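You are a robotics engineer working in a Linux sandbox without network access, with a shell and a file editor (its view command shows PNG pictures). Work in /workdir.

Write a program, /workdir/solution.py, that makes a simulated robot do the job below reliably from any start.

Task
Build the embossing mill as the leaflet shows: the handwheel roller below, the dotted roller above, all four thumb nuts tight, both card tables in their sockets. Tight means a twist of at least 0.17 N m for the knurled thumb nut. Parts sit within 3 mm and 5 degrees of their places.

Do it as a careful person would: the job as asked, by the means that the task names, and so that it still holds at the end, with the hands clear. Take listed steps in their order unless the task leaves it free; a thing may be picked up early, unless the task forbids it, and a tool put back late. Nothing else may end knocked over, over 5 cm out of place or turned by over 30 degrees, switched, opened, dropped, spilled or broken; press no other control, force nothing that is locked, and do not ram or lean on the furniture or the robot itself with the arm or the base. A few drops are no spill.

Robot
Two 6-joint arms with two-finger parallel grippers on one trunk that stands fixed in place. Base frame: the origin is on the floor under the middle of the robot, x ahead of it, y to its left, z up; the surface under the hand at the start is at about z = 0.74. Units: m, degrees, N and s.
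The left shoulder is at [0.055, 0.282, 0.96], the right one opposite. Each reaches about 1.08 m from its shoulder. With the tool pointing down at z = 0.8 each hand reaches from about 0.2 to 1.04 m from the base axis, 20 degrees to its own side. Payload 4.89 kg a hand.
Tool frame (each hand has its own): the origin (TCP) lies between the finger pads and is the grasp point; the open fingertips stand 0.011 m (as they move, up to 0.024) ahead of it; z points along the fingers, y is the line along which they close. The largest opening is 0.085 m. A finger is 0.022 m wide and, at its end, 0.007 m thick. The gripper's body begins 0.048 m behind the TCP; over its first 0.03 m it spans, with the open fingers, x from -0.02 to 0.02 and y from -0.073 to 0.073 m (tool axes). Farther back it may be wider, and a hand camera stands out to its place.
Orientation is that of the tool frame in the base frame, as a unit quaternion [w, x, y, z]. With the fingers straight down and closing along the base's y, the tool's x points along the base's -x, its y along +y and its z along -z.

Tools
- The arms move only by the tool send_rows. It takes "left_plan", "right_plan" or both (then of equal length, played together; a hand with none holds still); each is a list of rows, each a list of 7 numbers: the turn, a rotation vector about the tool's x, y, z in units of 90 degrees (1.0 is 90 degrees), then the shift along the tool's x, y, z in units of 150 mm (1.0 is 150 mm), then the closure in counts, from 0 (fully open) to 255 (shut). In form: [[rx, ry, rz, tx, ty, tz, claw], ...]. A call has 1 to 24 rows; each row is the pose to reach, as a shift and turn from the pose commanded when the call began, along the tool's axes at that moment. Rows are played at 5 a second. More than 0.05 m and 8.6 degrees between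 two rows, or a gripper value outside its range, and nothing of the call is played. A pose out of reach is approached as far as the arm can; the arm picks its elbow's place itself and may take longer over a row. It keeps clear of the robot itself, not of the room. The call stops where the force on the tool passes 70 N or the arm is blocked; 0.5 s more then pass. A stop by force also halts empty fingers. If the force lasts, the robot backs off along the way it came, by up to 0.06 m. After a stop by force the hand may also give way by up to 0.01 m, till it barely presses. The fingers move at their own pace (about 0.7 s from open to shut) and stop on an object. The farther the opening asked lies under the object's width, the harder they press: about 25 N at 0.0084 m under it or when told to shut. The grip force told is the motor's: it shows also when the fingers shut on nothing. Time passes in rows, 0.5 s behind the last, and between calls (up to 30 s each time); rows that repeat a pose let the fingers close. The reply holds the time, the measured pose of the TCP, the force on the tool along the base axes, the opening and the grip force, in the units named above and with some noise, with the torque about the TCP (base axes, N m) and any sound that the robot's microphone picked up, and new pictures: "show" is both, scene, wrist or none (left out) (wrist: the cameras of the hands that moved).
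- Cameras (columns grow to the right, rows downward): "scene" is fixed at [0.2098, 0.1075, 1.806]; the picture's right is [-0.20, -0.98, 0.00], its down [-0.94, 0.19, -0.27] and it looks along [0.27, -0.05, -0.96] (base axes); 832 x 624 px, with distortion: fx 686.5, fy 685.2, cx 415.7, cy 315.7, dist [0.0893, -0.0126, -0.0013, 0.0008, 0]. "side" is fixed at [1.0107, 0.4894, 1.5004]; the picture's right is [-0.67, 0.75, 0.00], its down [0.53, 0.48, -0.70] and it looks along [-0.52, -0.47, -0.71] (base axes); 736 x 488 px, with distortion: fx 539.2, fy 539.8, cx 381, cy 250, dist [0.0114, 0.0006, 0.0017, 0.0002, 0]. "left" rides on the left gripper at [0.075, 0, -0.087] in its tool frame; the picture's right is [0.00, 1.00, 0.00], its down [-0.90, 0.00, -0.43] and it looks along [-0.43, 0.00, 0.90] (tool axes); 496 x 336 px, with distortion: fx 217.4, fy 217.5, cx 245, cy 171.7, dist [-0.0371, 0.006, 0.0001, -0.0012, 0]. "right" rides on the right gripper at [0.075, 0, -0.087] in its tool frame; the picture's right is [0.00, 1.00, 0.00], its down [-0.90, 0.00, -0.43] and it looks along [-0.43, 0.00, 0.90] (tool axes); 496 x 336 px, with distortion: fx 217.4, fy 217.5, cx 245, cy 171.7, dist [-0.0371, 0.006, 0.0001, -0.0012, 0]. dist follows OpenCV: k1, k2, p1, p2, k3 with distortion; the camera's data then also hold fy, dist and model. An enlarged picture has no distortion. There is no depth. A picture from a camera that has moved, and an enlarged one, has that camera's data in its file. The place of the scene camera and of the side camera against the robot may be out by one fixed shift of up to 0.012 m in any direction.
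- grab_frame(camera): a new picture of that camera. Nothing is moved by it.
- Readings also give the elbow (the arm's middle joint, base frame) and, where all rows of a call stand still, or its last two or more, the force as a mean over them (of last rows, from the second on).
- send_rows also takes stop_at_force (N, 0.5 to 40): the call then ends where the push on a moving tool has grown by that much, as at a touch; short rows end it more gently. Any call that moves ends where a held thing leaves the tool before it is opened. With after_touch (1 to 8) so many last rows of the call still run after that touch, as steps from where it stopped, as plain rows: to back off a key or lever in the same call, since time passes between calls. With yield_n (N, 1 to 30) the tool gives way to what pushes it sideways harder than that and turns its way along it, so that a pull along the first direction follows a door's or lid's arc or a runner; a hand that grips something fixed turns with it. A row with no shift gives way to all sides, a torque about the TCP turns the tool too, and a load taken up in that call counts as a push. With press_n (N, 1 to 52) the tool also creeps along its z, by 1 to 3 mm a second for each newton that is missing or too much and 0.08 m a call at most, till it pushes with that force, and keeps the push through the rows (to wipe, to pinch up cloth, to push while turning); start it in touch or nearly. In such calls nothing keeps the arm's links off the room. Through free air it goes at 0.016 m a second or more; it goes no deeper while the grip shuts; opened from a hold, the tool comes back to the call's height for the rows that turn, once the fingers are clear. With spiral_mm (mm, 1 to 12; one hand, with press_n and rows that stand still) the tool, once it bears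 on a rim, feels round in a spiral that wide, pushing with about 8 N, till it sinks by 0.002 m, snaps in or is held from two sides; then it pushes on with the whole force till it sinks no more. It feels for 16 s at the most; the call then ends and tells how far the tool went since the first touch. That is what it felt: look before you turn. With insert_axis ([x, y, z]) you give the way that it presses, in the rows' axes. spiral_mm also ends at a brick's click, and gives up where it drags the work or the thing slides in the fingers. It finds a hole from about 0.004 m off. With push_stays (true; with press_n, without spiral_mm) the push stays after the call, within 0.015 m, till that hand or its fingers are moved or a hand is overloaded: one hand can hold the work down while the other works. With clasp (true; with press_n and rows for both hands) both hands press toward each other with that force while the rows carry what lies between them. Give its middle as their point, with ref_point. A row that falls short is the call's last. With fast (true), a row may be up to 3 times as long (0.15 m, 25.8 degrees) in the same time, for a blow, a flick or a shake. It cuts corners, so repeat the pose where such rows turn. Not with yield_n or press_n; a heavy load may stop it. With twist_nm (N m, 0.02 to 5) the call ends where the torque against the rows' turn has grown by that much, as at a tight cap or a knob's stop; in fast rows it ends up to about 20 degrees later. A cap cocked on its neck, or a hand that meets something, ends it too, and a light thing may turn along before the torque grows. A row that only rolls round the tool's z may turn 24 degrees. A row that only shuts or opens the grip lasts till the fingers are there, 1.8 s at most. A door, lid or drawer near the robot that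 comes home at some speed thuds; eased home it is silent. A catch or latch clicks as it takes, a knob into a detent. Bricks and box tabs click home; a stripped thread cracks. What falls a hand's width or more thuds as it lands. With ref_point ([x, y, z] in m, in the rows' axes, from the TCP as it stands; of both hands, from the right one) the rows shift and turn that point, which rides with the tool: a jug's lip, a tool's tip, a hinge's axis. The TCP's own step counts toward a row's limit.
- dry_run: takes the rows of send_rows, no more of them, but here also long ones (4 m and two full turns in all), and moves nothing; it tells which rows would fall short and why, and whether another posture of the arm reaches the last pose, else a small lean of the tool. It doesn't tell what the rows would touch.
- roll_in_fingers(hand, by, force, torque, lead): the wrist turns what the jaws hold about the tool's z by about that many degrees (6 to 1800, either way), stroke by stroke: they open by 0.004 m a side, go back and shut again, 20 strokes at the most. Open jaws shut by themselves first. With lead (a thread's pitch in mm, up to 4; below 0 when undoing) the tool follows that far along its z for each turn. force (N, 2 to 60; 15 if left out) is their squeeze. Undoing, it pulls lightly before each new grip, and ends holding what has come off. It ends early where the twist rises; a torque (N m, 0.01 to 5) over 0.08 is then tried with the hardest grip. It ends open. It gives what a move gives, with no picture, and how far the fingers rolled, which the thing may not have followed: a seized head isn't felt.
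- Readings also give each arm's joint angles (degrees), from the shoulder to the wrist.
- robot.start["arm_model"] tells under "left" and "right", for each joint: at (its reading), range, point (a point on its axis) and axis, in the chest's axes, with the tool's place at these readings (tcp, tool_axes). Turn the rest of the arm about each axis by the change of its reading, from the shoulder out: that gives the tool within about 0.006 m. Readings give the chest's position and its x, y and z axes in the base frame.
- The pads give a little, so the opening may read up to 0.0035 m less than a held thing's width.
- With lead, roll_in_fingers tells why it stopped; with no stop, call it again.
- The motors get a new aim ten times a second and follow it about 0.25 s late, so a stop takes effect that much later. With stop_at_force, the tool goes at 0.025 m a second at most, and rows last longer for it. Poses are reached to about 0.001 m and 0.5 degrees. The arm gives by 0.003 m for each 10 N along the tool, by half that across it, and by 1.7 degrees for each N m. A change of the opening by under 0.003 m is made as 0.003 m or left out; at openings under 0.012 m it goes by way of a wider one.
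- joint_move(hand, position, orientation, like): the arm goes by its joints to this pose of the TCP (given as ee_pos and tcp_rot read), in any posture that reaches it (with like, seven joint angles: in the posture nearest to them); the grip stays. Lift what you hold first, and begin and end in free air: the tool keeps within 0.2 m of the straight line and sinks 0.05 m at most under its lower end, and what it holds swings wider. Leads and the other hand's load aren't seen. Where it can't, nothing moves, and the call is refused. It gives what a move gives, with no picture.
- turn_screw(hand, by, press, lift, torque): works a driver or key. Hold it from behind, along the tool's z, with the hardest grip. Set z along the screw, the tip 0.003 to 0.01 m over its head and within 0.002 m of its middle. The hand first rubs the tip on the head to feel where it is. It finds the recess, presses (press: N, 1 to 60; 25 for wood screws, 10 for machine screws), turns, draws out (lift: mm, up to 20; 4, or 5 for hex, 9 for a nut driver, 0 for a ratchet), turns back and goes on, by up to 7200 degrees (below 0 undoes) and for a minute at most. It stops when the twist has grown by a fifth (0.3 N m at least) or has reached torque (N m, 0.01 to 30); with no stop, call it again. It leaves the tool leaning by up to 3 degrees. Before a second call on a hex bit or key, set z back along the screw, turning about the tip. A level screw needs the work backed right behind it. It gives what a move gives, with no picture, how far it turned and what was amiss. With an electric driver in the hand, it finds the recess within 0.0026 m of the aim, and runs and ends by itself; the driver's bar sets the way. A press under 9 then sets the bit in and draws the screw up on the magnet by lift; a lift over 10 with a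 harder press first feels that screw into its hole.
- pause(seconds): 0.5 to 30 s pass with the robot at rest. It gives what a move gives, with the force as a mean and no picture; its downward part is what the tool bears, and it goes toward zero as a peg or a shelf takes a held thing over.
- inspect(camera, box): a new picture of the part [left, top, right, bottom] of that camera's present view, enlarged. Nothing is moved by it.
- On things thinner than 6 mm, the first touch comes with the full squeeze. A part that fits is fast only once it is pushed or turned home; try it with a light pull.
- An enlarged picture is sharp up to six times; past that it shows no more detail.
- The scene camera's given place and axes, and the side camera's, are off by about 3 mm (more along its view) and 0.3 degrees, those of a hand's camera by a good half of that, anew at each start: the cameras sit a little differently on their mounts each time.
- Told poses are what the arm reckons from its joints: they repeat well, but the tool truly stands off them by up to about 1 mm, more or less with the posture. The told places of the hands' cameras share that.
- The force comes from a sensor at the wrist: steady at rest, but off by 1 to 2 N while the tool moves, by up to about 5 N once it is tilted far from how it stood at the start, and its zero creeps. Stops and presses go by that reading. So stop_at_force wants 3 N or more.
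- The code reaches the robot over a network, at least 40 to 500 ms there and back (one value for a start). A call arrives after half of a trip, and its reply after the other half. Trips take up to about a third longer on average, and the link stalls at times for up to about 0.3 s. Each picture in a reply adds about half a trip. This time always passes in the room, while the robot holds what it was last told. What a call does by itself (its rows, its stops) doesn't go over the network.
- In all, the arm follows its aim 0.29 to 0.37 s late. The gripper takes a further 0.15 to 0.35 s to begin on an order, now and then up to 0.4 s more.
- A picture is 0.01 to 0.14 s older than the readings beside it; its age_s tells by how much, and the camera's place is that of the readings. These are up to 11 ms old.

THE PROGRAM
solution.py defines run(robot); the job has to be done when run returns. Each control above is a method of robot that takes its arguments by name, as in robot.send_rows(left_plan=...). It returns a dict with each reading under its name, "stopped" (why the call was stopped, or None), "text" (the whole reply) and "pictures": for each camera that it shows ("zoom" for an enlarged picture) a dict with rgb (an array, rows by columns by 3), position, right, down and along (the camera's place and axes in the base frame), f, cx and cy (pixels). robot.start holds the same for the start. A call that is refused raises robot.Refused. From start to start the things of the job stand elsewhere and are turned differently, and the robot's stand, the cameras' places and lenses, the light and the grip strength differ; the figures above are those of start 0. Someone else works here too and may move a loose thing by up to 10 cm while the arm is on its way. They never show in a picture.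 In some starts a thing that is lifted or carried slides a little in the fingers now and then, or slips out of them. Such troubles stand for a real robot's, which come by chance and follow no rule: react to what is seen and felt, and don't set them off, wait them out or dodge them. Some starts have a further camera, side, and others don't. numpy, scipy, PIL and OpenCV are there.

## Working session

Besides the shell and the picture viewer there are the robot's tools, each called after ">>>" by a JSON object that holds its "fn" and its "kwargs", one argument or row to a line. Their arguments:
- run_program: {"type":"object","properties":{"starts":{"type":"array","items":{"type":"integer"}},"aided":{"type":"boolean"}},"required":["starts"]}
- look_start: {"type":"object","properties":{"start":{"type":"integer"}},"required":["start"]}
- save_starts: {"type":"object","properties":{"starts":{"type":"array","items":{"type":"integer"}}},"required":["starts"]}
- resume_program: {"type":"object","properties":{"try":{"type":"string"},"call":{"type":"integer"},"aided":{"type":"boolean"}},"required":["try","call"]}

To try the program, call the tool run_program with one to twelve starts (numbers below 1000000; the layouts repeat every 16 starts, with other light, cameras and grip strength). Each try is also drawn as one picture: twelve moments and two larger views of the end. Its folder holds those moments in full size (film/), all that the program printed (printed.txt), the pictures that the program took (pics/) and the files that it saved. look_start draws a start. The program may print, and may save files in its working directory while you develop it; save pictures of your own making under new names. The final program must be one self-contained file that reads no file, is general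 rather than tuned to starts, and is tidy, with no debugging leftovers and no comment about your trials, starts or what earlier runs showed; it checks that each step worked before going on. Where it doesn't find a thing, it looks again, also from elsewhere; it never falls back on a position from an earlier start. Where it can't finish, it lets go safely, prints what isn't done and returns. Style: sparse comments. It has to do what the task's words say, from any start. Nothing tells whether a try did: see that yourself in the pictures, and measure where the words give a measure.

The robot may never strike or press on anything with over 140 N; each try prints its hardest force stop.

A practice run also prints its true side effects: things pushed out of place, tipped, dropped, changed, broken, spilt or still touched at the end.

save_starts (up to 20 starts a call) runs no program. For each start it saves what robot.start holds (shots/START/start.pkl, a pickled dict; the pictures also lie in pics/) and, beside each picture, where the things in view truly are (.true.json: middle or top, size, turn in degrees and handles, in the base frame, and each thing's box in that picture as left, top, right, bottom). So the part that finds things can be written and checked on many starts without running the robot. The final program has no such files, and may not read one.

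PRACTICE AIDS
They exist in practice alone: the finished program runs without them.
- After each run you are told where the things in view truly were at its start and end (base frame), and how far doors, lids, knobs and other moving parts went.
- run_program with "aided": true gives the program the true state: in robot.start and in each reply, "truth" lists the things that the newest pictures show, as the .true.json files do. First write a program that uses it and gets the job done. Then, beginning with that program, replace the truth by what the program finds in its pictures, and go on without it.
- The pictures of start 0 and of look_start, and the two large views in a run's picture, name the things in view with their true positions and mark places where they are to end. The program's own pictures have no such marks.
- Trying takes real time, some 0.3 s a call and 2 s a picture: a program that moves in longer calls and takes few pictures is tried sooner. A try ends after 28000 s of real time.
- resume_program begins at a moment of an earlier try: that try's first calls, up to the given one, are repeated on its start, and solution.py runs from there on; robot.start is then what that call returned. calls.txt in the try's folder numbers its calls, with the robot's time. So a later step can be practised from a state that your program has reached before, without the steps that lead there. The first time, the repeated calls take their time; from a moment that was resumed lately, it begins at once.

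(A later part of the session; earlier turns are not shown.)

```bash
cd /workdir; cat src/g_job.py
```

```text
# ---------------------------------------------------------------- the job

TABLE_TOP, PITCH, SEATED, TIGHT = 0.74, MM, 0.15, 0.18
ALL_ROUND = (0, 45, -45, 90, -90, 135, -135)


def spot_base(camera):
    """The pose of the green base as this camera sees it, or None."""
    lo, hi = np.array([0.1, -0.6, TABLE_TOP + 0.027]), np.array([1.1, 0.6, 0])
    top, filled = overhead([camera.picture()], lo, hi, 1000)
    green = cv2.morphologyEx(np.uint8(filled & (likeness(top.log, GREEN) > 0.5)), cv2.MORPH_OPEN, np.ones((5, 5)))
    blobs = cv2.findContours(green, cv2.RETR_EXTERNAL, cv2.CHAIN_APPROX_SIMPLE)[0]
    for blob in sorted(blobs, key=cv2.contourArea, reverse=True)[:2]:
        (u, v), (w, h), spin = cv2.minAreaRect(blob)
        yaw = (90 - spin + 90 * (w > h)) % 180 - 90
        at = pose((lo[0] + u * MM, hi[1] - v * MM, TABLE_TOP + 9 * MM), turn(EZ, yaw))
        views, basis = [camera.picture(box(at[:3, 3] + 0.04 * EZ, (0.1, 0.1, 0.05)))], freedom((5, 5, 0), (0, 0, 2))
        at = polish(views, BASE, search(views, BASE, at, basis), basis)
        if support(views, BASE, at, slack=0.6)[0] > 0.35 and min(w, h) > 100:
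            return at
    return None


def apart(part, shape, at):
    return shape.distance(apply(inv(at) @ part.at, part.kind.skin)).min()


class Job:
    def __init__(self, robot):
        self.robot, self.scene = robot, Camera(robot, "scene")
        self.arms = [Arm(robot, hand) for hand in HANDS]
        self.arm, self.drift = self.arms[0], np.eye(4)
        self.loose, self.doubts, self.built, self.cleared = [], [], [], []

    @property
    def site(self):
        return Site(self.arm.board, self.drift, self.built)

    def free_slots(self, kind):
        return [slot for slot in kind.slots if not any(slot is taken for _, taken in self.built)]

    # -------- moving about

    def room(self, but=None):
        return Room(self.arm, self.site, [p for p in self.loose if p is not but])

    def travel(self, target):
        """Goes up, and across to the target or to a safe height over it."""
        arm, room = self.arm, self.room()
        first, *rest = room.route(arm.at, target, arm.load)
        try:
            if gap(arm.at, first) > 5 * MM:
                arm.move(first, step=0.03)
        except Short:
            arm.move(shifted(room.eased(first), 0.02 * EX), step=0.02)
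        arm.move(*rest)

    def park(self):
        """Takes the hand out of the scene camera's way."""
        x, z = (0.76, 0.36) if self.scene.wide.eye[0] < 0.5 else (0.42, 0.48)
        aside = pose((x, self.arm.board[1, 3] + (0.52 if self.arm.side > 0 else -0.38), TABLE_TOP + z), DOWN)
        if gap(self.arm.at, aside) > 0.02:
            self.travel(aside)

    def use(self, arm):
        if arm is not self.arm:
            self.park()
            self.arm = arm

    def look(self, point, half, choices=((-5, 30), (-8, -38)), distance=0.25, counts=(1, 1), yaws=ALL_ROUND):
        """Pictures of a box, from the first choice of pitches that the arm can take; none if there is no such."""
        arm, room, views = self.arm, self.room(), []
        for pitches, more, yaw in itertools.product(choices, (0, 0.05), yaws):
            tools = [arm.vantage(point, yaw * arm.side, pitch, distance + more) for pitch in pitches]
            if all(room.admits(t) and room.clearance(t, WIDEST) > 5 * MM for t in tools) and room.passable(tools):
                arm.opening = WIDEST
                for tool in tools:
                    self.travel(tool)
                    views += arm.tiles(point, half, counts)
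                break
        return views

    # -------- finding things

    def find_base(self):
        for lift in (0, 0.1, 0.1):
            for arm in self.arms if lift else ():
                arm.move(shifted(arm.at, (0.05, 0, lift)))
            for camera in [self.scene] + self.arms:
                seen = spot_base(camera)
                if seen is not None:
                    return seen, camera
        raise Trouble("the base isn't to be seen")

    def begin(self):
        """Finds the base, and measures by it how each camera truly sits."""
        seen, camera = self.find_base()
        for arm in self.arms:
            arm.board = seen
        for arm in self.arms[::-1]:
            self.use(arm)
            middle, views = arm.board[:3, 3] + 0.04 * EZ, []
            for yaw, pitch in ((-85, 0), (-85, 40), (0, 45), (85, 40), (85, 0)):
                views += self.look(middle, (0.058, 0.083, 0.04), [[pitch]], yaws=(yaw, 0.7 * yaw, 0.4 * yaw))
            if len(views) < 3:
                raise Trouble("the base is out of reach")
            arm.board, arm.mount = calibrate(views, BASE, search(views, BASE, seen, freedom((7, 7, 2), (0, 0, 1))))
            if support(views, BASE, arm.board, slack=0.5)[0] < 0.3:
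                raise Trouble("the base doesn't look as it should")
        self.park()
        seen = seen if camera is self.scene else spot_base(self.scene)
        if seen is not None:
            told = self.scene.wide.told
            self.scene.mount = inv(told) @ shifted(told, self.arm.board[:3, 3] - seen[:3, 3])

    def note_base(self, base):
        moved = inv(self.arm.board) @ base
        self.drift = pose(moved[:3, 3] * (1, 1, 0), turn(EZ, heading(moved[:3, 0])))

    def sure(self, kind=None):
        return [p for p in self.loose if p.score > SURE and kind in (None, p.kind)]

    def survey(self, thorough=False):
        """Finds the loose parts with the scene camera, and with the hands' cameras where that won't do."""
        def collect():
            finders = [Finder(views, self.site, point - half, point + half) for views, point, half in sights]
            self.loose = gather(finders, {k: len(self.free_slots(k)) for k in KINDS if self.free_slots(k)}, self.doubts)

        self.park()
        middle = self.arm.board[:3, 3] + (-0.045, 0, 0.012)
        sights = [(self.scene.tiles(middle, (0.255, 0.52, 0), (2, 4)), middle, np.array([0.23, 0.49, 0]))]
        collect()
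        if thorough or any(len(self.sure(k)) < len(self.free_slots(k)) for k in KINDS):
            for arm in sorted(self.arms, key=lambda a: a is not self.arm):
                self.use(arm)
                for y, width in ((0.1, 0.13), (0.35, 0.2)):
                    point, half = middle + y * arm.side * EY, np.array([0.23, width, 0])
                    views = self.look(point - 0.02 * EX, half + (0.03, 0.03, 0), [[0], [-12], [12]], 0.46, (2, 2))
                    sights += [(views, point, half)] if views else []
            collect()

    def search_mill(self, kind):
        """Looks on the mill itself: finishes a part that sits on its place, or gives one that lies there loose."""
        middle = self.site.base[:3, 3] + 0.04 * EZ
        views = self.look(middle, (0.09, 0.125, 0.04), distance=0.27, counts=(1, 2))
        if not views:
            return None
        base, hints = self.sight_base(views, []), []
        for slot, up in itertools.product(self.free_slots(kind), {0, kind.rise}):
            hints.append(base @ shifted(slot, EZ * up))
            fit = settled(views, kind, hints[-1], self.site.covers())
            if fit.score - doubted(fit, self.doubts) > CLEAR and kind.sits(fit.at, base @ slot, kind.rise):
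                self.doubts.append(fit._replace(score=0.08))
                return self.finish(kind, slot)
        part = identify(views, self.site, kind, middle, np.array([0.075, 0.105, 0]), self.sure(), hints)
        return part._replace(score=part.score - doubted(part, self.doubts)) if part.score > SURE else None

    def search(self, kind, troubles):
        """Finds everything anew, looking the harder the more often that was needed."""
        stray = self.search_mill(kind)
        self.park()
        seen = spot_base(self.scene)
        if seen is not None and (gap(seen, self.site.base) > 3 * MM or angle(seen, self.site.base) > 2):
            self.note_base(seen)
        self.survey(thorough=troubles % 3 == 2)
        if stray and (stray.score > CLEAR or not self.sure(kind)):
            self.loose = [p for p in self.loose if self.site.possible(p, [stray])]
            self.loose.append(stray._replace(score=1.0) if stray.score > CLEAR else stray)
        tables = [p for p in self.sure(TABLE) if all(gap(p.at, c) > 0.02 for c in self.cleared)]
        if kind is NUT and troubles > 1 and tables and self.free_slots(NUT) and not self.sure(NUT):
            self.move_aside(min(tables, key=lambda p: min((gap(p.at, d.at) for d in self.doubts), default=0)))
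            self.doubts = []
            self.survey()

    def examine(self, rough):
        """Looks at a part from close by. Gives its exact pose, and corrects those of its neighbours."""
        kind, point, site = rough.kind, rough.at[:3, 3], self.site
        half, others = max(1.25 * kind.shape.size + 0.008, 0.04), [p for p in self.loose if p is not rough]
        known = [p for p in others if p.score > SURE]
        for yaws in (ALL_ROUND, ALL_ROUND[3:] + ALL_ROUND[2::-1]):
            views = self.look(point, (half, half, 0), yaws=yaws)
            if not views:
                return None
            part = identify(views, site, kind, point, np.array([0.03, 0.03, 0]), known, [rough.at])
            if not 0.3 < part.score < SURE:
                break
        if part.score < SURE:
            self.doubts.append(rough._replace(score=0.12))
            raise Trouble(f"the {kind.name} isn't where it seemed to be")
        self.loose, covers = [part], site.covers([part])
        for other in others:
            if support(views, other.kind.shape, other.at, covers)[1] > 60:
                fit = refit(views, other.kind, other.at, freedom((2, 2, 3), (4, 4, 2)), covers)
                other = other._replace(at=fit.at) if fit.score > 0.45 else other
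            self.loose += [other] if site.possible(other, [part]) else []
        return part

    def sight_base(self, views, covers):
        """The base's pose as these views show it."""
        site = self.site
        basis = freedom((0.5, 0.5, 0.25), (0, 0, 0.1))
        base = polish(views, BASE, site.base, basis, site.covers()[1:] + covers, (1.2, 1, 0.7, 0.5, 0.3, 0.2, 0.2))
        self.note_base(base)
        return base

    # -------- handling

    def pick(self, part, plan):
        arm, kind, width = self.arm, part.kind, plan.grasp.width
        before = part.at @ plan.grasp.at @ BACKED_OFF
        self.travel(before)
        arm.opening = plan.opening
        arm.move(before)
        views = [arm.picture(apply(part.at, 1.3 * kind.skin))]
        fit = refit(views, kind, part.at, freedom((0.7, 0.7, 0.1), (0, 0, 0.3)), self.site.covers())
        if fit.score < 0.33 or gap(fit.at, part.at) > 2.5 * MM:
            raise Trouble(f"the {kind.name} has moved")
        tool = fit.at @ plan.grasp.at
        if arm.move(tool, step=0.005, stop_at_force=6) and gap(arm.at, tool) > 2.5 * MM:
            raise Trouble(f"the fingers met something on their way to the {kind.name}")
        arm.jaws(width - 10 * MM)
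        if not arm.holds(width):
            raise Trouble(f"the fingers missed the {kind.name}")
        arm.load = Load(kind, pose(apply(inv(arm.at), fit.at[:3, 3]), plan.grasp.at[:3, :3].T), width)
        self.loose = [p for p in self.loose if p is not part]
        self.doubts = [p for p in self.doubts if gap(p.at, part.at) > 0.04]
        if arm.move(shifted(arm.at, EZ * 0.015), step=0.005, stop_at_force=18):
            self.let_go()
            raise Trouble(f"the {kind.name} doesn't come free")

    def feel_load(self):
        """Measures how the part sits in the fingers. Gives the picture."""
        arm, (kind, held, width) = self.arm, self.arm.load
        if not arm.holds(width):
            raise Trouble(f"the {kind.name} has slipped out")
        at, axes = arm.at @ held, arm.at[:3, :3]
        views = [arm.picture(apply(at, 1.1 * kind.skin + 4 * MM * np.sign(kind.skin)))]
        calm = refit(views, kind, at, freedom((0.7, 0.4, 0.25), (0, 0.7, 0.3), axes))
        slid = [refit(views, kind, at, freedom((4, 0.4, 4), (0, 6, 0.5), axes)) for _ in range(3)]
        fit = max(slid + [calm], key=lambda f: f.score * (1.1 if f is calm else 1))
        if fit.score < 0.3:
            raise Trouble(f"the {kind.name} doesn't sit in the fingers as it should")
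        arm.load = Load(kind, inv(arm.at) @ fit.at, width)
        return views[0]

    def aim(self, goal):
        """Measures the held part and the base from one place. Gives the tool pose that seats the part."""
        arm, close = self.arm, self.feel_load()
        view = arm.picture(box(apply(self.site.base, goal[:3, 3] * (0.5, 0.5, 0) + 0.04 * EZ), (0.06, 0.07, 0.03)))
        view.pose = close.pose
        load = [(arm.load.kind.shape, arm.at @ arm.load.held, MM)]
        base = self.sight_base([view], load)
        share, seen = support([view], BASE, base, self.site.covers()[1:] + load)
        if share < 0.25 and seen > 70:
            raise Trouble("the base has moved")
        return base @ goal @ inv(arm.load.held)

    def lower(self, seated, spiral):
        """Brings the load down to where this tool pose would hold it. Tells whether it got there."""
        def height():
            return ((arm.at - seated) @ held)[2, 3]

        arm, (kind, held, width), before = self.arm, self.arm.load, np.inf
        if kind.entry < 0.02:
            arm.move(shifted(arm.at, -EZ * (height() + 0.5 * MM)), step=MM, stop_at_force=4)
        while 1.8 * MM < height() < before - MM and arm.holds(width):
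            before = height()
            arm.press(kind.push, spiral)
        return height() < 2.4 * MM

    def let_go(self):
        arm = self.arm
        arm.jaws(release(arm.load.width if arm.load else arm.read("width")))
        arm.load = None
        arm.move(arm.at @ pose((0, 0, -0.035)), step=0.015)

    def insert(self, goal):
        """Sets the held part on its place; goal is its pose on the base."""
        arm, (kind, taken, width) = self.arm, self.arm.load
        self.travel(self.site.base @ goal @ inv(taken))
        for spiral in (3, 4, 5):
            seated, room = self.aim(goal), self.room()
            slid = gap(arm.load.held, taken) > 8 * MM or angle(arm.load.held, taken) > 8
            if slid or room.clearance(seated, width) < -3 * MM or not room.admits(seated):
                raise Trouble(f"the {kind.name} has slid in the fingers")
            arm.move(shifted(seated, EZ * (kind.entry + 5 * MM)), step=0.01)
            seated = self.aim(goal)
            arm.move(shifted(seated, EZ * (kind.entry + 3 * MM)))
            if self.lower(seated, spiral):
                return self.let_go()
            arm.move(shifted(arm.at, EZ * (seated[2, 3] + kind.entry + 6 * MM - arm.at[2, 3])), step=0.005)
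        raise Trouble(f"the {kind.name} doesn't go into its place")

    def lay_down(self, goal, above=0.012):
        arm, (kind, held, _) = self.arm, self.arm.load
        tool = goal @ inv(held)
        self.travel(tool)
        arm.move(shifted(tool, EZ * above), step=0.03)
        arm.move(shifted(tool, -EZ * above * 0.7), step=MM, stop_at_force=4)
        self.loose.append(Part(kind, arm.at @ held, 1.0))
        self.let_go()

    def clear_hand(self):
        """Lays down what the hand still holds, and opens it."""
        arm = self.arm
        if arm.load and arm.holds(arm.load.width):
            (kind, held, width), room = arm.load, self.room()
            plan = room.plan(kind, None, room.spots(kind), [Grasp(inv(held), width, 0)])
            if plan:
                return self.lay_down(plan.goal, 0.025)
            arm.move(shifted(arm.at, -EZ * 0.12), step=2 * MM, stop_at_force=4)
        if arm.load or arm.read("finger_force") > 5:
            self.let_go()

    def tighten(self, slot):
        """Turns the nut that sits on this stud till it is tight."""
        arm, width, seat = self.arm, NUT.grasps[0].width, self.site.base @ slot
        upright = [swing(arm.at[:3, 2], -EZ) @ arm.at[:3, :3], DOWN]
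        above = min((pose(seat[:3, 3] + 0.06 * EZ, rot) for rot in upright), key=lambda t: not arm.reaches(t))
        arm.opening = release(width)
        self.travel(above)
        views = [arm.picture(box(seat[:3, 3], 0.022))]
        nut = refit(views, NUT, shifted(seat, EZ * NUT.rise), freedom((0.2, 0.2, 2), 0))
        rise = nut.at[2, 3] - seat[2, 3]
        if nut.score * right_way_up(views, nut.at) < 0.35 or rise > NUT.rise + 4 * MM:
            raise Trouble("the thumb nut doesn't sit on its stud")
        lowest = seat[2, 3] + fingertip(width) - 3 * MM
        arm.move(pose((*seat[:2, 3], lowest + np.clip(rise, 0, NUT.rise)), above[:3, :3]), step=0.005, stop_at_force=6)
        for _ in range(14):
            sink = np.clip(arm.at[2, 3] - lowest, 0, PITCH * 295 / 360)
            if arm.stroke(width, 295, sink=sink, twist_nm=SEATED) and arm.stroke(width, 110, pace=5, twist_nm=TIGHT):
                # A stop on twist swings back a little, so the last stroke runs on till the pads slip.
                arm.stroke(width, 60, pace=4)
                return self.let_go()
        raise Trouble("the thumb nut doesn't get tight")

    def seen_in_place(self, kind, slot):
        """Whether the present view, or that and a look from two sides, shows the part on its place."""
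        place, half = self.site.base @ slot, np.abs(kind.skin).max(0)
        views = [self.arm.picture(box(place[:3, 3], 1.2 * half + 5 * MM))]
        for again in (True, False):
            fit = settled(views, kind, place, self.site.covers())
            if fit.score > 0.35 and kind.sits(fit.at, place):
                return True
            if again:
                views += self.look(place[:3, 3], np.maximum(half, (0.05, 0.05, 0.01)))
                place = self.sight_base(views, [(kind.shape, place, MM)]) @ slot
        return False

    # -------- the steps

    def approach(self, part):
        """Examines a part with each arm that can, the nearer one first."""
        side = part.at[1, 3] - self.arm.board[1, 3] + 0.04 * self.arm.side
        for arm in sorted(self.arms, key=lambda a: -a.side * side):
            self.use(arm)
            found = self.examine(part)
            if found:
                part = found
                yield part

    def set_down_free(self, part, chance=0.0):
        """Takes a part to a free spot, as nearly upright as can be. Tells whether there was a way."""
        plan = self.room(part).plan(part.kind, part.at, self.room().spots(part.kind), part.kind.grasps, chance)
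        if plan:
            self.pick(part, plan)
            self.travel(plan.goal @ inv(self.arm.load.held))
            self.feel_load()
            self.lay_down(plan.goal)
            self.cleared.append(plan.goal)
        return bool(plan)

    def move_aside(self, part):
        if not any(self.set_down_free(p) for p in self.approach(part)):
            raise Trouble(f"the {part.kind.name} is in the way")

    def shut_in(self, kind):
        """A loose part that those of this kind would touch or shut in once they are on the mill, or None."""
        coming = [(kind, slot) for slot in self.free_slots(kind)]
        site = Site(self.arm.board, self.drift, self.built + coming)
        now, later = Room(self.arm, self.site, []), Room(self.arm, site, [])
        for part in self.sure():
            room = min(apart(part, *solid) for solid in site.solids[-len(coming):])
            if part.kind is not kind and room < 0.06:
                if room < 4 * MM or not later.can_take(part) and now.can_take(part):
                    return part
        return None

    def carry_home(self, part, chance):
        """Takes a part to one of its places, if there is a good way. Gives that place."""
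        kind, base, side = part.kind, self.site.base, self.arm.side
        slots = sorted(self.free_slots(kind), key=lambda s: -s[1, 3] * side)
        for slot in slots:
            if kind.sits(part.at, base @ slot, kind.rise):
                self.loose = [p for p in self.loose if p is not part]
                return slot
        goals = [(3.0 * (slot[1, 3] * side < 0), base @ shifted(slot, EZ * kind.rise) @ twin)
                 for slot in slots[:2] for twin in kind.twins]
        plan = self.room(part).plan(kind, part.at, goals, kind.grasps, chance)
        if not plan or plan.cost > 70:
            return None
        self.pick(part, plan)
        self.insert(inv(base) @ plan.goal)
        return min(slots, key=lambda s: gap(base @ s, plan.goal))

    def finish(self, kind, slot):
        """Tightens a nut that is on its stud, and checks the part."""
        if kind is NUT:
            self.tighten(slot)
        self.travel(self.arm.at)
        if not self.seen_in_place(kind, slot):
            raise Trouble(f"the {kind.name} isn't on its place")
        self.built.append((kind, slot))

    def fit_one(self, kind, chance):
        """Fits one part of this kind, or brings it or what blocks it to a better place."""
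        def liking(p):
            near = (p.at[1, 3] - self.arm.board[1, 3]) * self.arm.side > -0.04
            return p.score + 0.1 * near * (p.score > CLEAR) + 0.01 * chance * RNG.random()

        part = max((p for p in self.loose if p.kind is kind), key=liking, default=None)
        if part is None:
            raise Trouble(f"no {kind.name} is to be seen")
        self.doubts.append(part._replace(score=0.08))
        for part in self.approach(part):
            slot = self.carry_home(part, chance)
            if slot is not None:
                return self.finish(kind, slot)
            if self.set_down_free(part, chance):
                return
        others = [(apart(part, p.kind.shape, p.at), p) for p in self.loose if p is not part]
        room, nearest = min(others, key=lambda o: o[0] + 0.002 * chance * RNG.random(), default=(np.inf, None))
        if room > 0.06:
            raise Trouble(f"there is no way to take the {kind.name}")
        self.move_aside(nearest)

    def fit_all(self, kind):
        troubles, troubled = 0, False
        for _ in range(len(kind.slots) + 24):
            try:
                if troubled:
                    self.clear_hand()
                    self.search(kind, troubles)
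                blocker = self.shut_in(kind) if self.free_slots(kind) and troubles < 5 else None
                if blocker:
                    self.move_aside(blocker)
                elif self.free_slots(kind):
                    self.fit_one(kind, np.clip(4.0 * (troubles - 1), 0, 12))
                troubled = False
            except (Trouble, self.robot.Refused) as why:
                print(f"{why}; trying again")
                troubles, troubled = troubles + 1, True
            if not self.free_slots(kind):
                return
        raise Trouble(f"the {kind.name} couldn't be fitted")

    def build(self):
        for last in (False, False, True):
            try:
                self.begin()
                self.survey()
                break
            except (Trouble, self.robot.Refused) as why:
                if last:
                    raise
                print(f"{why}; trying again")
                self.retire()
        for kind in KINDS:
            self.fit_all(kind)

    def retire(self):
        if self.arm.board is not None:
            self.clear_hand()
            self.park()


def run(robot):
    job = Job(robot)
    for step in (job.build, job.retire):
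        try:
            step()
        except Exception as why:
            print(f"stopped: {why}")
    missing = [kind.name for kind in KINDS for _ in job.free_slots(kind)]
    print(f"not done: {', '.join(missing)}" if missing else "all parts are fitted and the nuts are tight")
```

```bash
cd /workdir && cat src/f_plan.py src/e_arm.py
```

```text
# ---------------------------------------------------------------- choosing grasps and ways

Load = namedtuple("Load", "kind held width")
Plan = namedtuple("Plan", "cost grasp opening goal")
STEEPEST, WALL, FRONT_EDGE, BACKED_OFF = 61, -0.64, -0.26, pose((0, 0, -0.045))
BOARD_RIM = BOARD.skin[BOARD.distance(BOARD.skin * (1.01, 1.005, 1)) > MM / 4]


@functools.lru_cache(64)
def gripper_corners(width):
    return gripper_shape(width, True).dotted(0.025)


def tilt(tool):
    return np.degrees(np.arccos(np.clip(-tool[..., 2, 2], -1, 1)))


class Room:
    """What an arm must keep clear of. Room to things that are known exactly counts double."""

    def __init__(self, arm, site, loose):
        self.arm, self.site = arm, site
        self.exact = np.vstack([apply(site.board, BOARD_RIM)] + [apply(at, shape.skin) for shape, at in site.solids])
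        self.rough = np.vstack([np.zeros((0, 3))] + [apply(p.at, p.kind.skin) for p in loose])
        self.ceiling = self.rough[:, 2].max(initial=self.exact[:, 2].max()) + 0.014

    def walls(self, points):
        """Distance from the wall on the right and from where the leaflet may stand."""
        x, y, z = apply(inv(self.site.board), points).T
        return np.minimum(y - WALL, np.max([0.135 + 0.48 * z - 0.88 * x, np.abs(y) - 0.27, z - 0.26], axis=0))

    def around(self, shape, at, reach):
        """Room between a posed shape and the things on the table."""
        room = np.inf
        for points, worth in ((self.exact, 2), (self.rough, 1)):
            near = points[np.square(points - at[:3, 3]).sum(1) < reach ** 2]
            room = min(room, worth * shape.distance(apply(inv(at), near)).min(initial=np.inf))
        return room

    def clearance(self, tool, width):
        corners = apply(tool, gripper_corners(width))
        room = min(2 * self.site.over_ground(corners).min(), self.walls(corners).min() / 5)
        for reach in (0.035, 0.1 + tilt(tool) * 0.002):
            if room >= MM:
                room = min(room, self.around(gripper_shape(width, True), tool, reach))
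        return room

    def admits(self, tool):
        """Whether the arm reaches the pose with its wrist clear of everything."""
        wrist = self.arm.posture(tool)[2]
        return (self.arm.reaches(tool) and self.walls(wrist).min() > 0.08
                and self.site.over_ground(wrist[1:]).min() > 0.125 and cdist(wrist, self.exact[::4]).min() > 0.07)

    def eased(self, tool):
        """The pose, moved till the wrist is well clear of the trunk and of the wall."""
        wrist = self.arm.posture(tool)[2]
        beside = apply(inv(self.site.board), wrist)[:, 1].min() - WALL
        return shifted(tool, (max(0.22 - wrist[:, 0].min(), 0), max(0.1 - beside, 0), 0))

    def raised(self, tool, load):
        """The pose, lifted till the gripper and its load pass over everything."""
        points = gripper_corners(load.width if load else self.arm.opening)
        if load:
            points = np.vstack([points, apply(load.held, load.kind.skin)])
        return shifted(tool, EZ * max(self.ceiling - apply(tool, points)[:, 2].min(), 0))

    def rising(self, start, load):
        """Where the way up ends: right above, or farther in where a load would hang by the table's edge."""
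        def free(tool):
            room = min(self.clearance(tool, load.width), self.around(load.kind.shape, tool @ load.held, 0.15))
            return room > 4 * MM and self.admits(tool)

        above, board = self.raised(start, load), self.site.board
        inward = FRONT_EDGE + 0.11 - (inv(board) @ start @ load.held)[0, 3] if load else 0
        ends = [shifted(above, board[:3, 0] * shift) for shift in np.arange(inward, 0.015, -0.03)]
        return next((end for end in ends if all(map(free, self.arm.path(start, end, 0.008)))), above)

    def route(self, start, target, load):
        """The way up from start, and across to the target or to a safe height over it."""
        first, last = self.rising(start, load), self.raised(target, load)
        across = self.arm.path(first, last, 0.04)[:-1]
        return [first] + [self.raised(self.eased(t), load) for t in across] + [last]

    def passable(self, tools, load=None):
        """Whether the arm could go from pose to pose, with the load from the first one on."""
        starts, loads = [self.arm.at] + tools, [self.arm.load] + [load] * len(tools)
        return self.arm.could(*[self.route(a, b, carried) + [b] for a, b, carried in zip(starts, tools, loads)])

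    def penalty(self, tool, width, opening):
        """What it costs to close or open the jaws at this pose, and to come and go along the fingers."""
        if not (self.admits(tool) and self.admits(tool @ BACKED_OFF) and self.arm.reaches(shifted(tool, EZ * 0.11))):
            return np.inf
        room = np.inf
        for back, w in [(0, width), (0, opening)] + [(0.015, opening), (0.035, opening)] * int(tilt(tool) > 5):
            room = min(room, self.clearance(tool @ pose((0, 0, -back)), w))
            if room < MM:
                return np.inf
        return 40 * max(1 - room / (7 * MM), 0) ** 2 + 100 * gap(tool, self.eased(tool))

    def taking(self, kind, at, grasp):
        """What it costs to take a part with this grasp, and how far to open the jaws for it."""
        own = apply(inv(grasp.at), kind.skin)
        openings = [(min(grasp.width + more * MM, WIDEST), cost) for more, cost in ((16, 0), (9, 2))]
        if min(gripper_shape(w, True).distance(own).min() for w in (grasp.width + 3 * MM, openings[0][0])) < MM:
            return np.inf, None
        return min((cost + self.penalty(at @ grasp.at, grasp.width, w), w) for w, cost in openings)

    def can_take(self, part):
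        """Whether there is an easy way to take a part from above."""
        grasps = [g for g in part.kind.grasps if tilt(part.at @ g.at) < 10]
        return any(self.taking(part.kind, part.at, g)[0] < 15 for g in sorted(grasps, key=lambda g: g.cost))

    def plan(self, kind, start, goals, grasps, chance=0.0):
        """The best grasp to take a part from start (None: it is held) to one of the goals (cost, pose)."""
        @functools.lru_cache(None)
        def picking(i):
            return (0.0, None) if start is None else self.taking(kind, start, grasps[i])

        def effort(tools, weight):
            yaw = np.degrees(np.arctan2(tools[..., 1, 0] + tools[..., 0, 1], tools[..., 1, 1] - tools[..., 0, 0]))
            return np.where(tilt(tools) < STEEPEST, weight * tilt(tools) ** 2 + 0.02 * np.abs(yaw), np.inf)

        if start is not None:
            grasps = list(itertools.compress(grasps, tilt(start @ np.array([g.at for g in grasps])) < STEEPEST))
        poses = np.array([g.at for g in grasps]).reshape(-1, 4, 4)
        costs = np.array([g.cost for g in grasps]) + chance * RNG.random(len(grasps))
        costs += 0 if start is None else effort(start @ poses, 0.005)
        costs = np.float32([costs + cost + effort(goal @ poses, 0.008) for cost, goal in goals])
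        plans, checked = [Plan(np.inf, None, None, None)], 0
        for j, i in zip(*np.unravel_index(np.argsort(costs, axis=None), costs.shape)):
            bound = plans[min(len(plans), 8) - 1].cost
            if costs[j, i] >= min(bound, plans[0].cost + 15) or checked > (300 if len(plans) > 1 else 1500):
                break
            cost, opening = picking(i)
            if costs[j, i] + cost < bound:
                grasp, goal, checked = grasps[i], goals[j][1], checked + 1
                cost += costs[j, i] + self.penalty(goal @ grasp.at, grasp.width, release(grasp.width))
                if cost < bound:
                    plans = sorted(plans + [Plan(cost, grasp, opening, goal)], key=lambda p: p.cost)
        for plan in plans[:-1]:
            tools = [at @ plan.grasp.at for at in (start, plan.goal) if at is not None]
            if self.passable(tools, Load(kind, inv(plan.grasp.at), plan.grasp.width)):
                return plan
        return None

    def righting(self, at):
        """What it would cost to lean the tool toward the top of a part that lies on its side."""
        x, z = unit(EZ - at[:3, 2]), -unit(EZ + at[:3, 2])
        return min(self.penalty(pose(at[:3, 3] - 0.035 * z, np.c_[x, np.cross(z, x), z]), WIDEST, WIDEST), 60)

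    def spots(self, kind):
        """Free places on the board where a part can be laid down, as goals. Upright is cheapest."""
        rests = [(0, np.eye(3))] + [(0, t[:3, :3]) for t in kind.twins if t[2, 2] < 0][:1]
        if kind.axis != 1:
            rests += [(cost, turn(EY if kind is TABLE else EX, a)) for cost, a in ((80, -90), (80, 90), (200, 180))]
        grid = np.mgrid[-0.16:0.041:0.02, -0.3:0.301:0.02, 0:1].reshape(3, -1).T
        bias = 0.03 * (grid[:, 1] * self.arm.side > -0.03)
        grid, things = apply(self.site.board, grid), np.vstack([self.exact[::3], self.rough[::3]])
        free, goals = cdist(grid[:, :2], things[:, :2]).min(1) + bias, []
        for _ in range(5):
            spot = grid[free.argmax()]
            free[np.linalg.norm(grid - spot, axis=1) < 0.07] = -1
            for (cost, rest), yaw in itertools.product(rests, range(0, 360, 30)):
                rot = turn(EZ, yaw) @ rest
                goal = pose(spot + EZ * (4 * MM - (kind.skin @ rot[2]).min()), rot)
                room = self.around(kind.shape, goal, 0.15)
                if room > 6 * MM:
                    later = self.righting(goal) + 10 * RNG.random() if abs(rot[2, 2]) < 0.5 else 0
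                    goals.append((cost + later + 0.1 / room, goal))
        return goals


# ---------------------------------------------------------------- cameras and arms

class Trouble(Exception):
    """A step didn't work."""


class Short(Trouble):
    """An arm didn't get where it was sent."""


def steps_from(start, way):
    return [(rotvec(np.eye(4), d), d[:3, 3]) for d in inv(start) @ np.array(way)]


def release(width):
    return min(width + 9 * MM, WIDEST)


class Camera:
    def __init__(self, robot, name):
        self.robot, self.name = robot, name
        self.wide, self.mount = View(robot.start["pictures"][name]), np.eye(4)

    def picture(self, points=None):
        """An enlarged picture that holds these points as far as the camera sees them, or its whole view."""
        pixels = np.array([(0, 0), self.wide.size]) if points is None else self.wide.project(points)
        lo = np.clip(pixels.min(0), 0, self.wide.size - 16)
        hi = np.clip(pixels.max(0), lo + 16, self.wide.size)
        reply = self.robot.inspect(camera=self.name, box=[int(v) for v in (*lo, *hi)])
        return View(reply["pictures"]["zoom"], self.mount)

    def tiles(self, middle, half, counts=(1, 1)):
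        """Enlarged pictures that together hold a box: so many along x and along y."""
        each = np.divide(half, (*counts, 1))
        steps = itertools.product(*[range(1 - n, n, 2) for n in counts], [0])
        return [self.picture(box(middle + each * step, each + (0.012, 0.012, 0))) for step in steps]


class Arm(Camera):
    def __init__(self, robot, hand):
        super().__init__(robot, hand)
        self.reply, self.opening, self.side = robot.start, WIDEST, 1 if hand == "left" else -1
        self.shoulder = np.add(robot.start["arm_model"][hand]["point"][0], robot.start["chest position"])
        self.lens, self.board, self.load, self.tint = inv(self.at) @ self.wide.pose, None, None, np.zeros(3)

    def read(self, name):
        return self.reply[f"{self.name}_{name}"]

    @property
    def at(self):
        return pose(self.read("ee_pos"), Rotation.from_quat(np.roll(self.read("tcp_rot"), -1)).as_matrix())

    def picture(self, points=None):
        self.wide.pose = self.at @ self.lens
        view = super().picture(points)
        view.covers = [(gripper_shape(self.read("width")), self.at, MM)]
        if self.board is not None:
            note_tints(view, self.board, self.tint)
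            self.tint = view.tints.mean((0, 1))
        return view

    def vantage(self, point, yaw, pitch, distance):
        """The tool pose that shows a point, clear of the fingers, along a line that leans by pitch."""
        rot = turn(EZ, yaw) @ turn(EY, 12 - pitch) @ DOWN
        return pose(point + distance * turn(EZ, yaw) @ turn(EY, -pitch) @ EZ - rot @ self.lens[:3, 3], rot)

    def posture(self, tool):
        """The last joint's angle, the stretch of the arm, and the middles of the wrist's housings."""
        x, _, z, p = tool[:3].T
        centre = p - HAND_LENGTH * z
        out = centre - self.shoulder
        bearing = np.arctan2(out[1], out[0]) + self.side * np.arcsin(min(WRIST_ASIDE / np.hypot(*out[:2]), 1))
        across = np.array([-np.sin(bearing), np.cos(bearing), 0])
        ahead = unit(np.cross(z, across))
        behind = centre - WRIST_AHEAD * ahead
        forearm = behind + self.side * WRIST_ASIDE * across
        roll = np.degrees(np.arctan2(np.cross(x, ahead) @ z, -x @ ahead))
        stretch = np.cross(across, EZ) @ (forearm - self.shoulder), np.linalg.norm(forearm - self.shoulder)
        return roll, stretch, np.array([centre + 0.07 * z, centre, behind, forearm])

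    def reaches(self, tool):
        roll, (ahead, length), wrist = self.posture(tool)
        return abs(roll) < 160 and ahead > 0.16 and length < 0.79 and wrist[:, 0].min() > 0.14

    def path(self, a, b, step):
        """Poses from a to b along which the last joint turns evenly."""
        change = np.r_[b[:3, 3] - a[:3, 3], Rotation.from_matrix(swing(a[:3, 2], b[:3, 2])).as_rotvec()]
        ends, n = (self.posture(a)[0], self.posture(b)[0]), int(max(gap(a, b) / step, angle(a, b) / 8)) + 1
        while True:
            shares = np.arange(1, n + 1) / n
            way, rolls = [nudged(a, change * t) for t in shares], np.interp(shares, (0, 1), ends)
            way = [p @ pose(rot=turn(EZ, roll - self.posture(p)[0])) for p, roll in zip(way, rolls)]
            sharpest = max(map(angle, [a] + way, way))
            if sharpest < 8.3:
                return way
            if n > 200:
                raise Trouble(f"the {self.name} wrist can't turn that way")
            n = int(n * sharpest / 8) + 1

    def rows(self, steps):
        """Rows from steps in the tool's axes: a rotation vector and a shift each."""
        claw = int(round(255 * (1 - self.opening / WIDEST)))
        rows = [[*map(float, np.r_[spin * 2 / np.pi, shift / 0.15]), claw] for spin, shift in steps]
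        return {f"{self.name}_plan": rows}

    def play(self, steps, **guard):
        """Tells whether the force or twist that was asked for ended the rows."""
        self.reply = self.robot.send_rows(**self.rows(steps), **guard)
        stopped = self.reply["stopped"]
        if stopped and "asked" not in stopped:
            raise Trouble(stopped)
        return bool(stopped)

    def send(self, way, **guard):
        way = [self.at] + way
        return any(self.play(steps_from(way[i], way[i + 1:i + 21]), **guard) for i in range(0, len(way) - 1, 20))

    def could(self, *ways):
        """Asks the robot whether it could follow these lists of poses."""
        some = [way[i] for way in ways for i in np.unique(np.linspace(len(way) - 1, 0, 24 // len(ways)).astype(int))]
        try:
            return "fall short" not in self.robot.dry_run(**self.rows(steps_from(self.at, some)))["text"]
        except self.robot.Refused:
            return True

    def press(self, force, spiral):
        """Pushes the load down, feeling round where it bears on a rim."""
        self.reply = self.robot.send_rows(**self.rows(np.zeros((2, 2, 3))), press_n=force, spiral_mm=spiral,
                                          insert_axis=[float(v) for v in -self.at[2, :3]])

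    def roll(self, degrees, pace=23.5, sink=0.0, **guard):
        shares = np.linspace(0, 1, int(abs(degrees) / pace) + 2)[1:]
        return self.play([(EZ * np.radians(degrees) * t, EZ * sink * t) for t in shares], **guard)

    def stroke(self, width, degrees, **how):
        """Winds the wrist back, grips anew and turns to the right. Tells whether a twist ended that."""
        self.jaws(release(width))
        self.roll(-150 - self.posture(self.at)[0])
        self.jaws(width - 10 * MM)
        if not self.holds(width):
            raise Trouble("the fingers have nothing to turn")
        return self.roll(degrees, **how)

    def move(self, *stops, step=0.04, **guard):
        way = [self.at]
        for stop in stops:
            way += self.path(way[-1], stop, step)
        touched = self.send(way[1:] + way[-1:], **guard)
        if not touched and (gap(self.at, way[-1]) > 8 * MM or angle(self.at, way[-1]) > 4):
            raise Short(f"the {self.name} arm fell short")
        return touched

    def jaws(self, opening):
        self.opening = float(np.clip(opening, 0, WIDEST))
        self.send([self.at])

    def holds(self, width):
        return abs(self.read("width") - width) < 3.5 * MM and self.read("finger_force") > 5
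```

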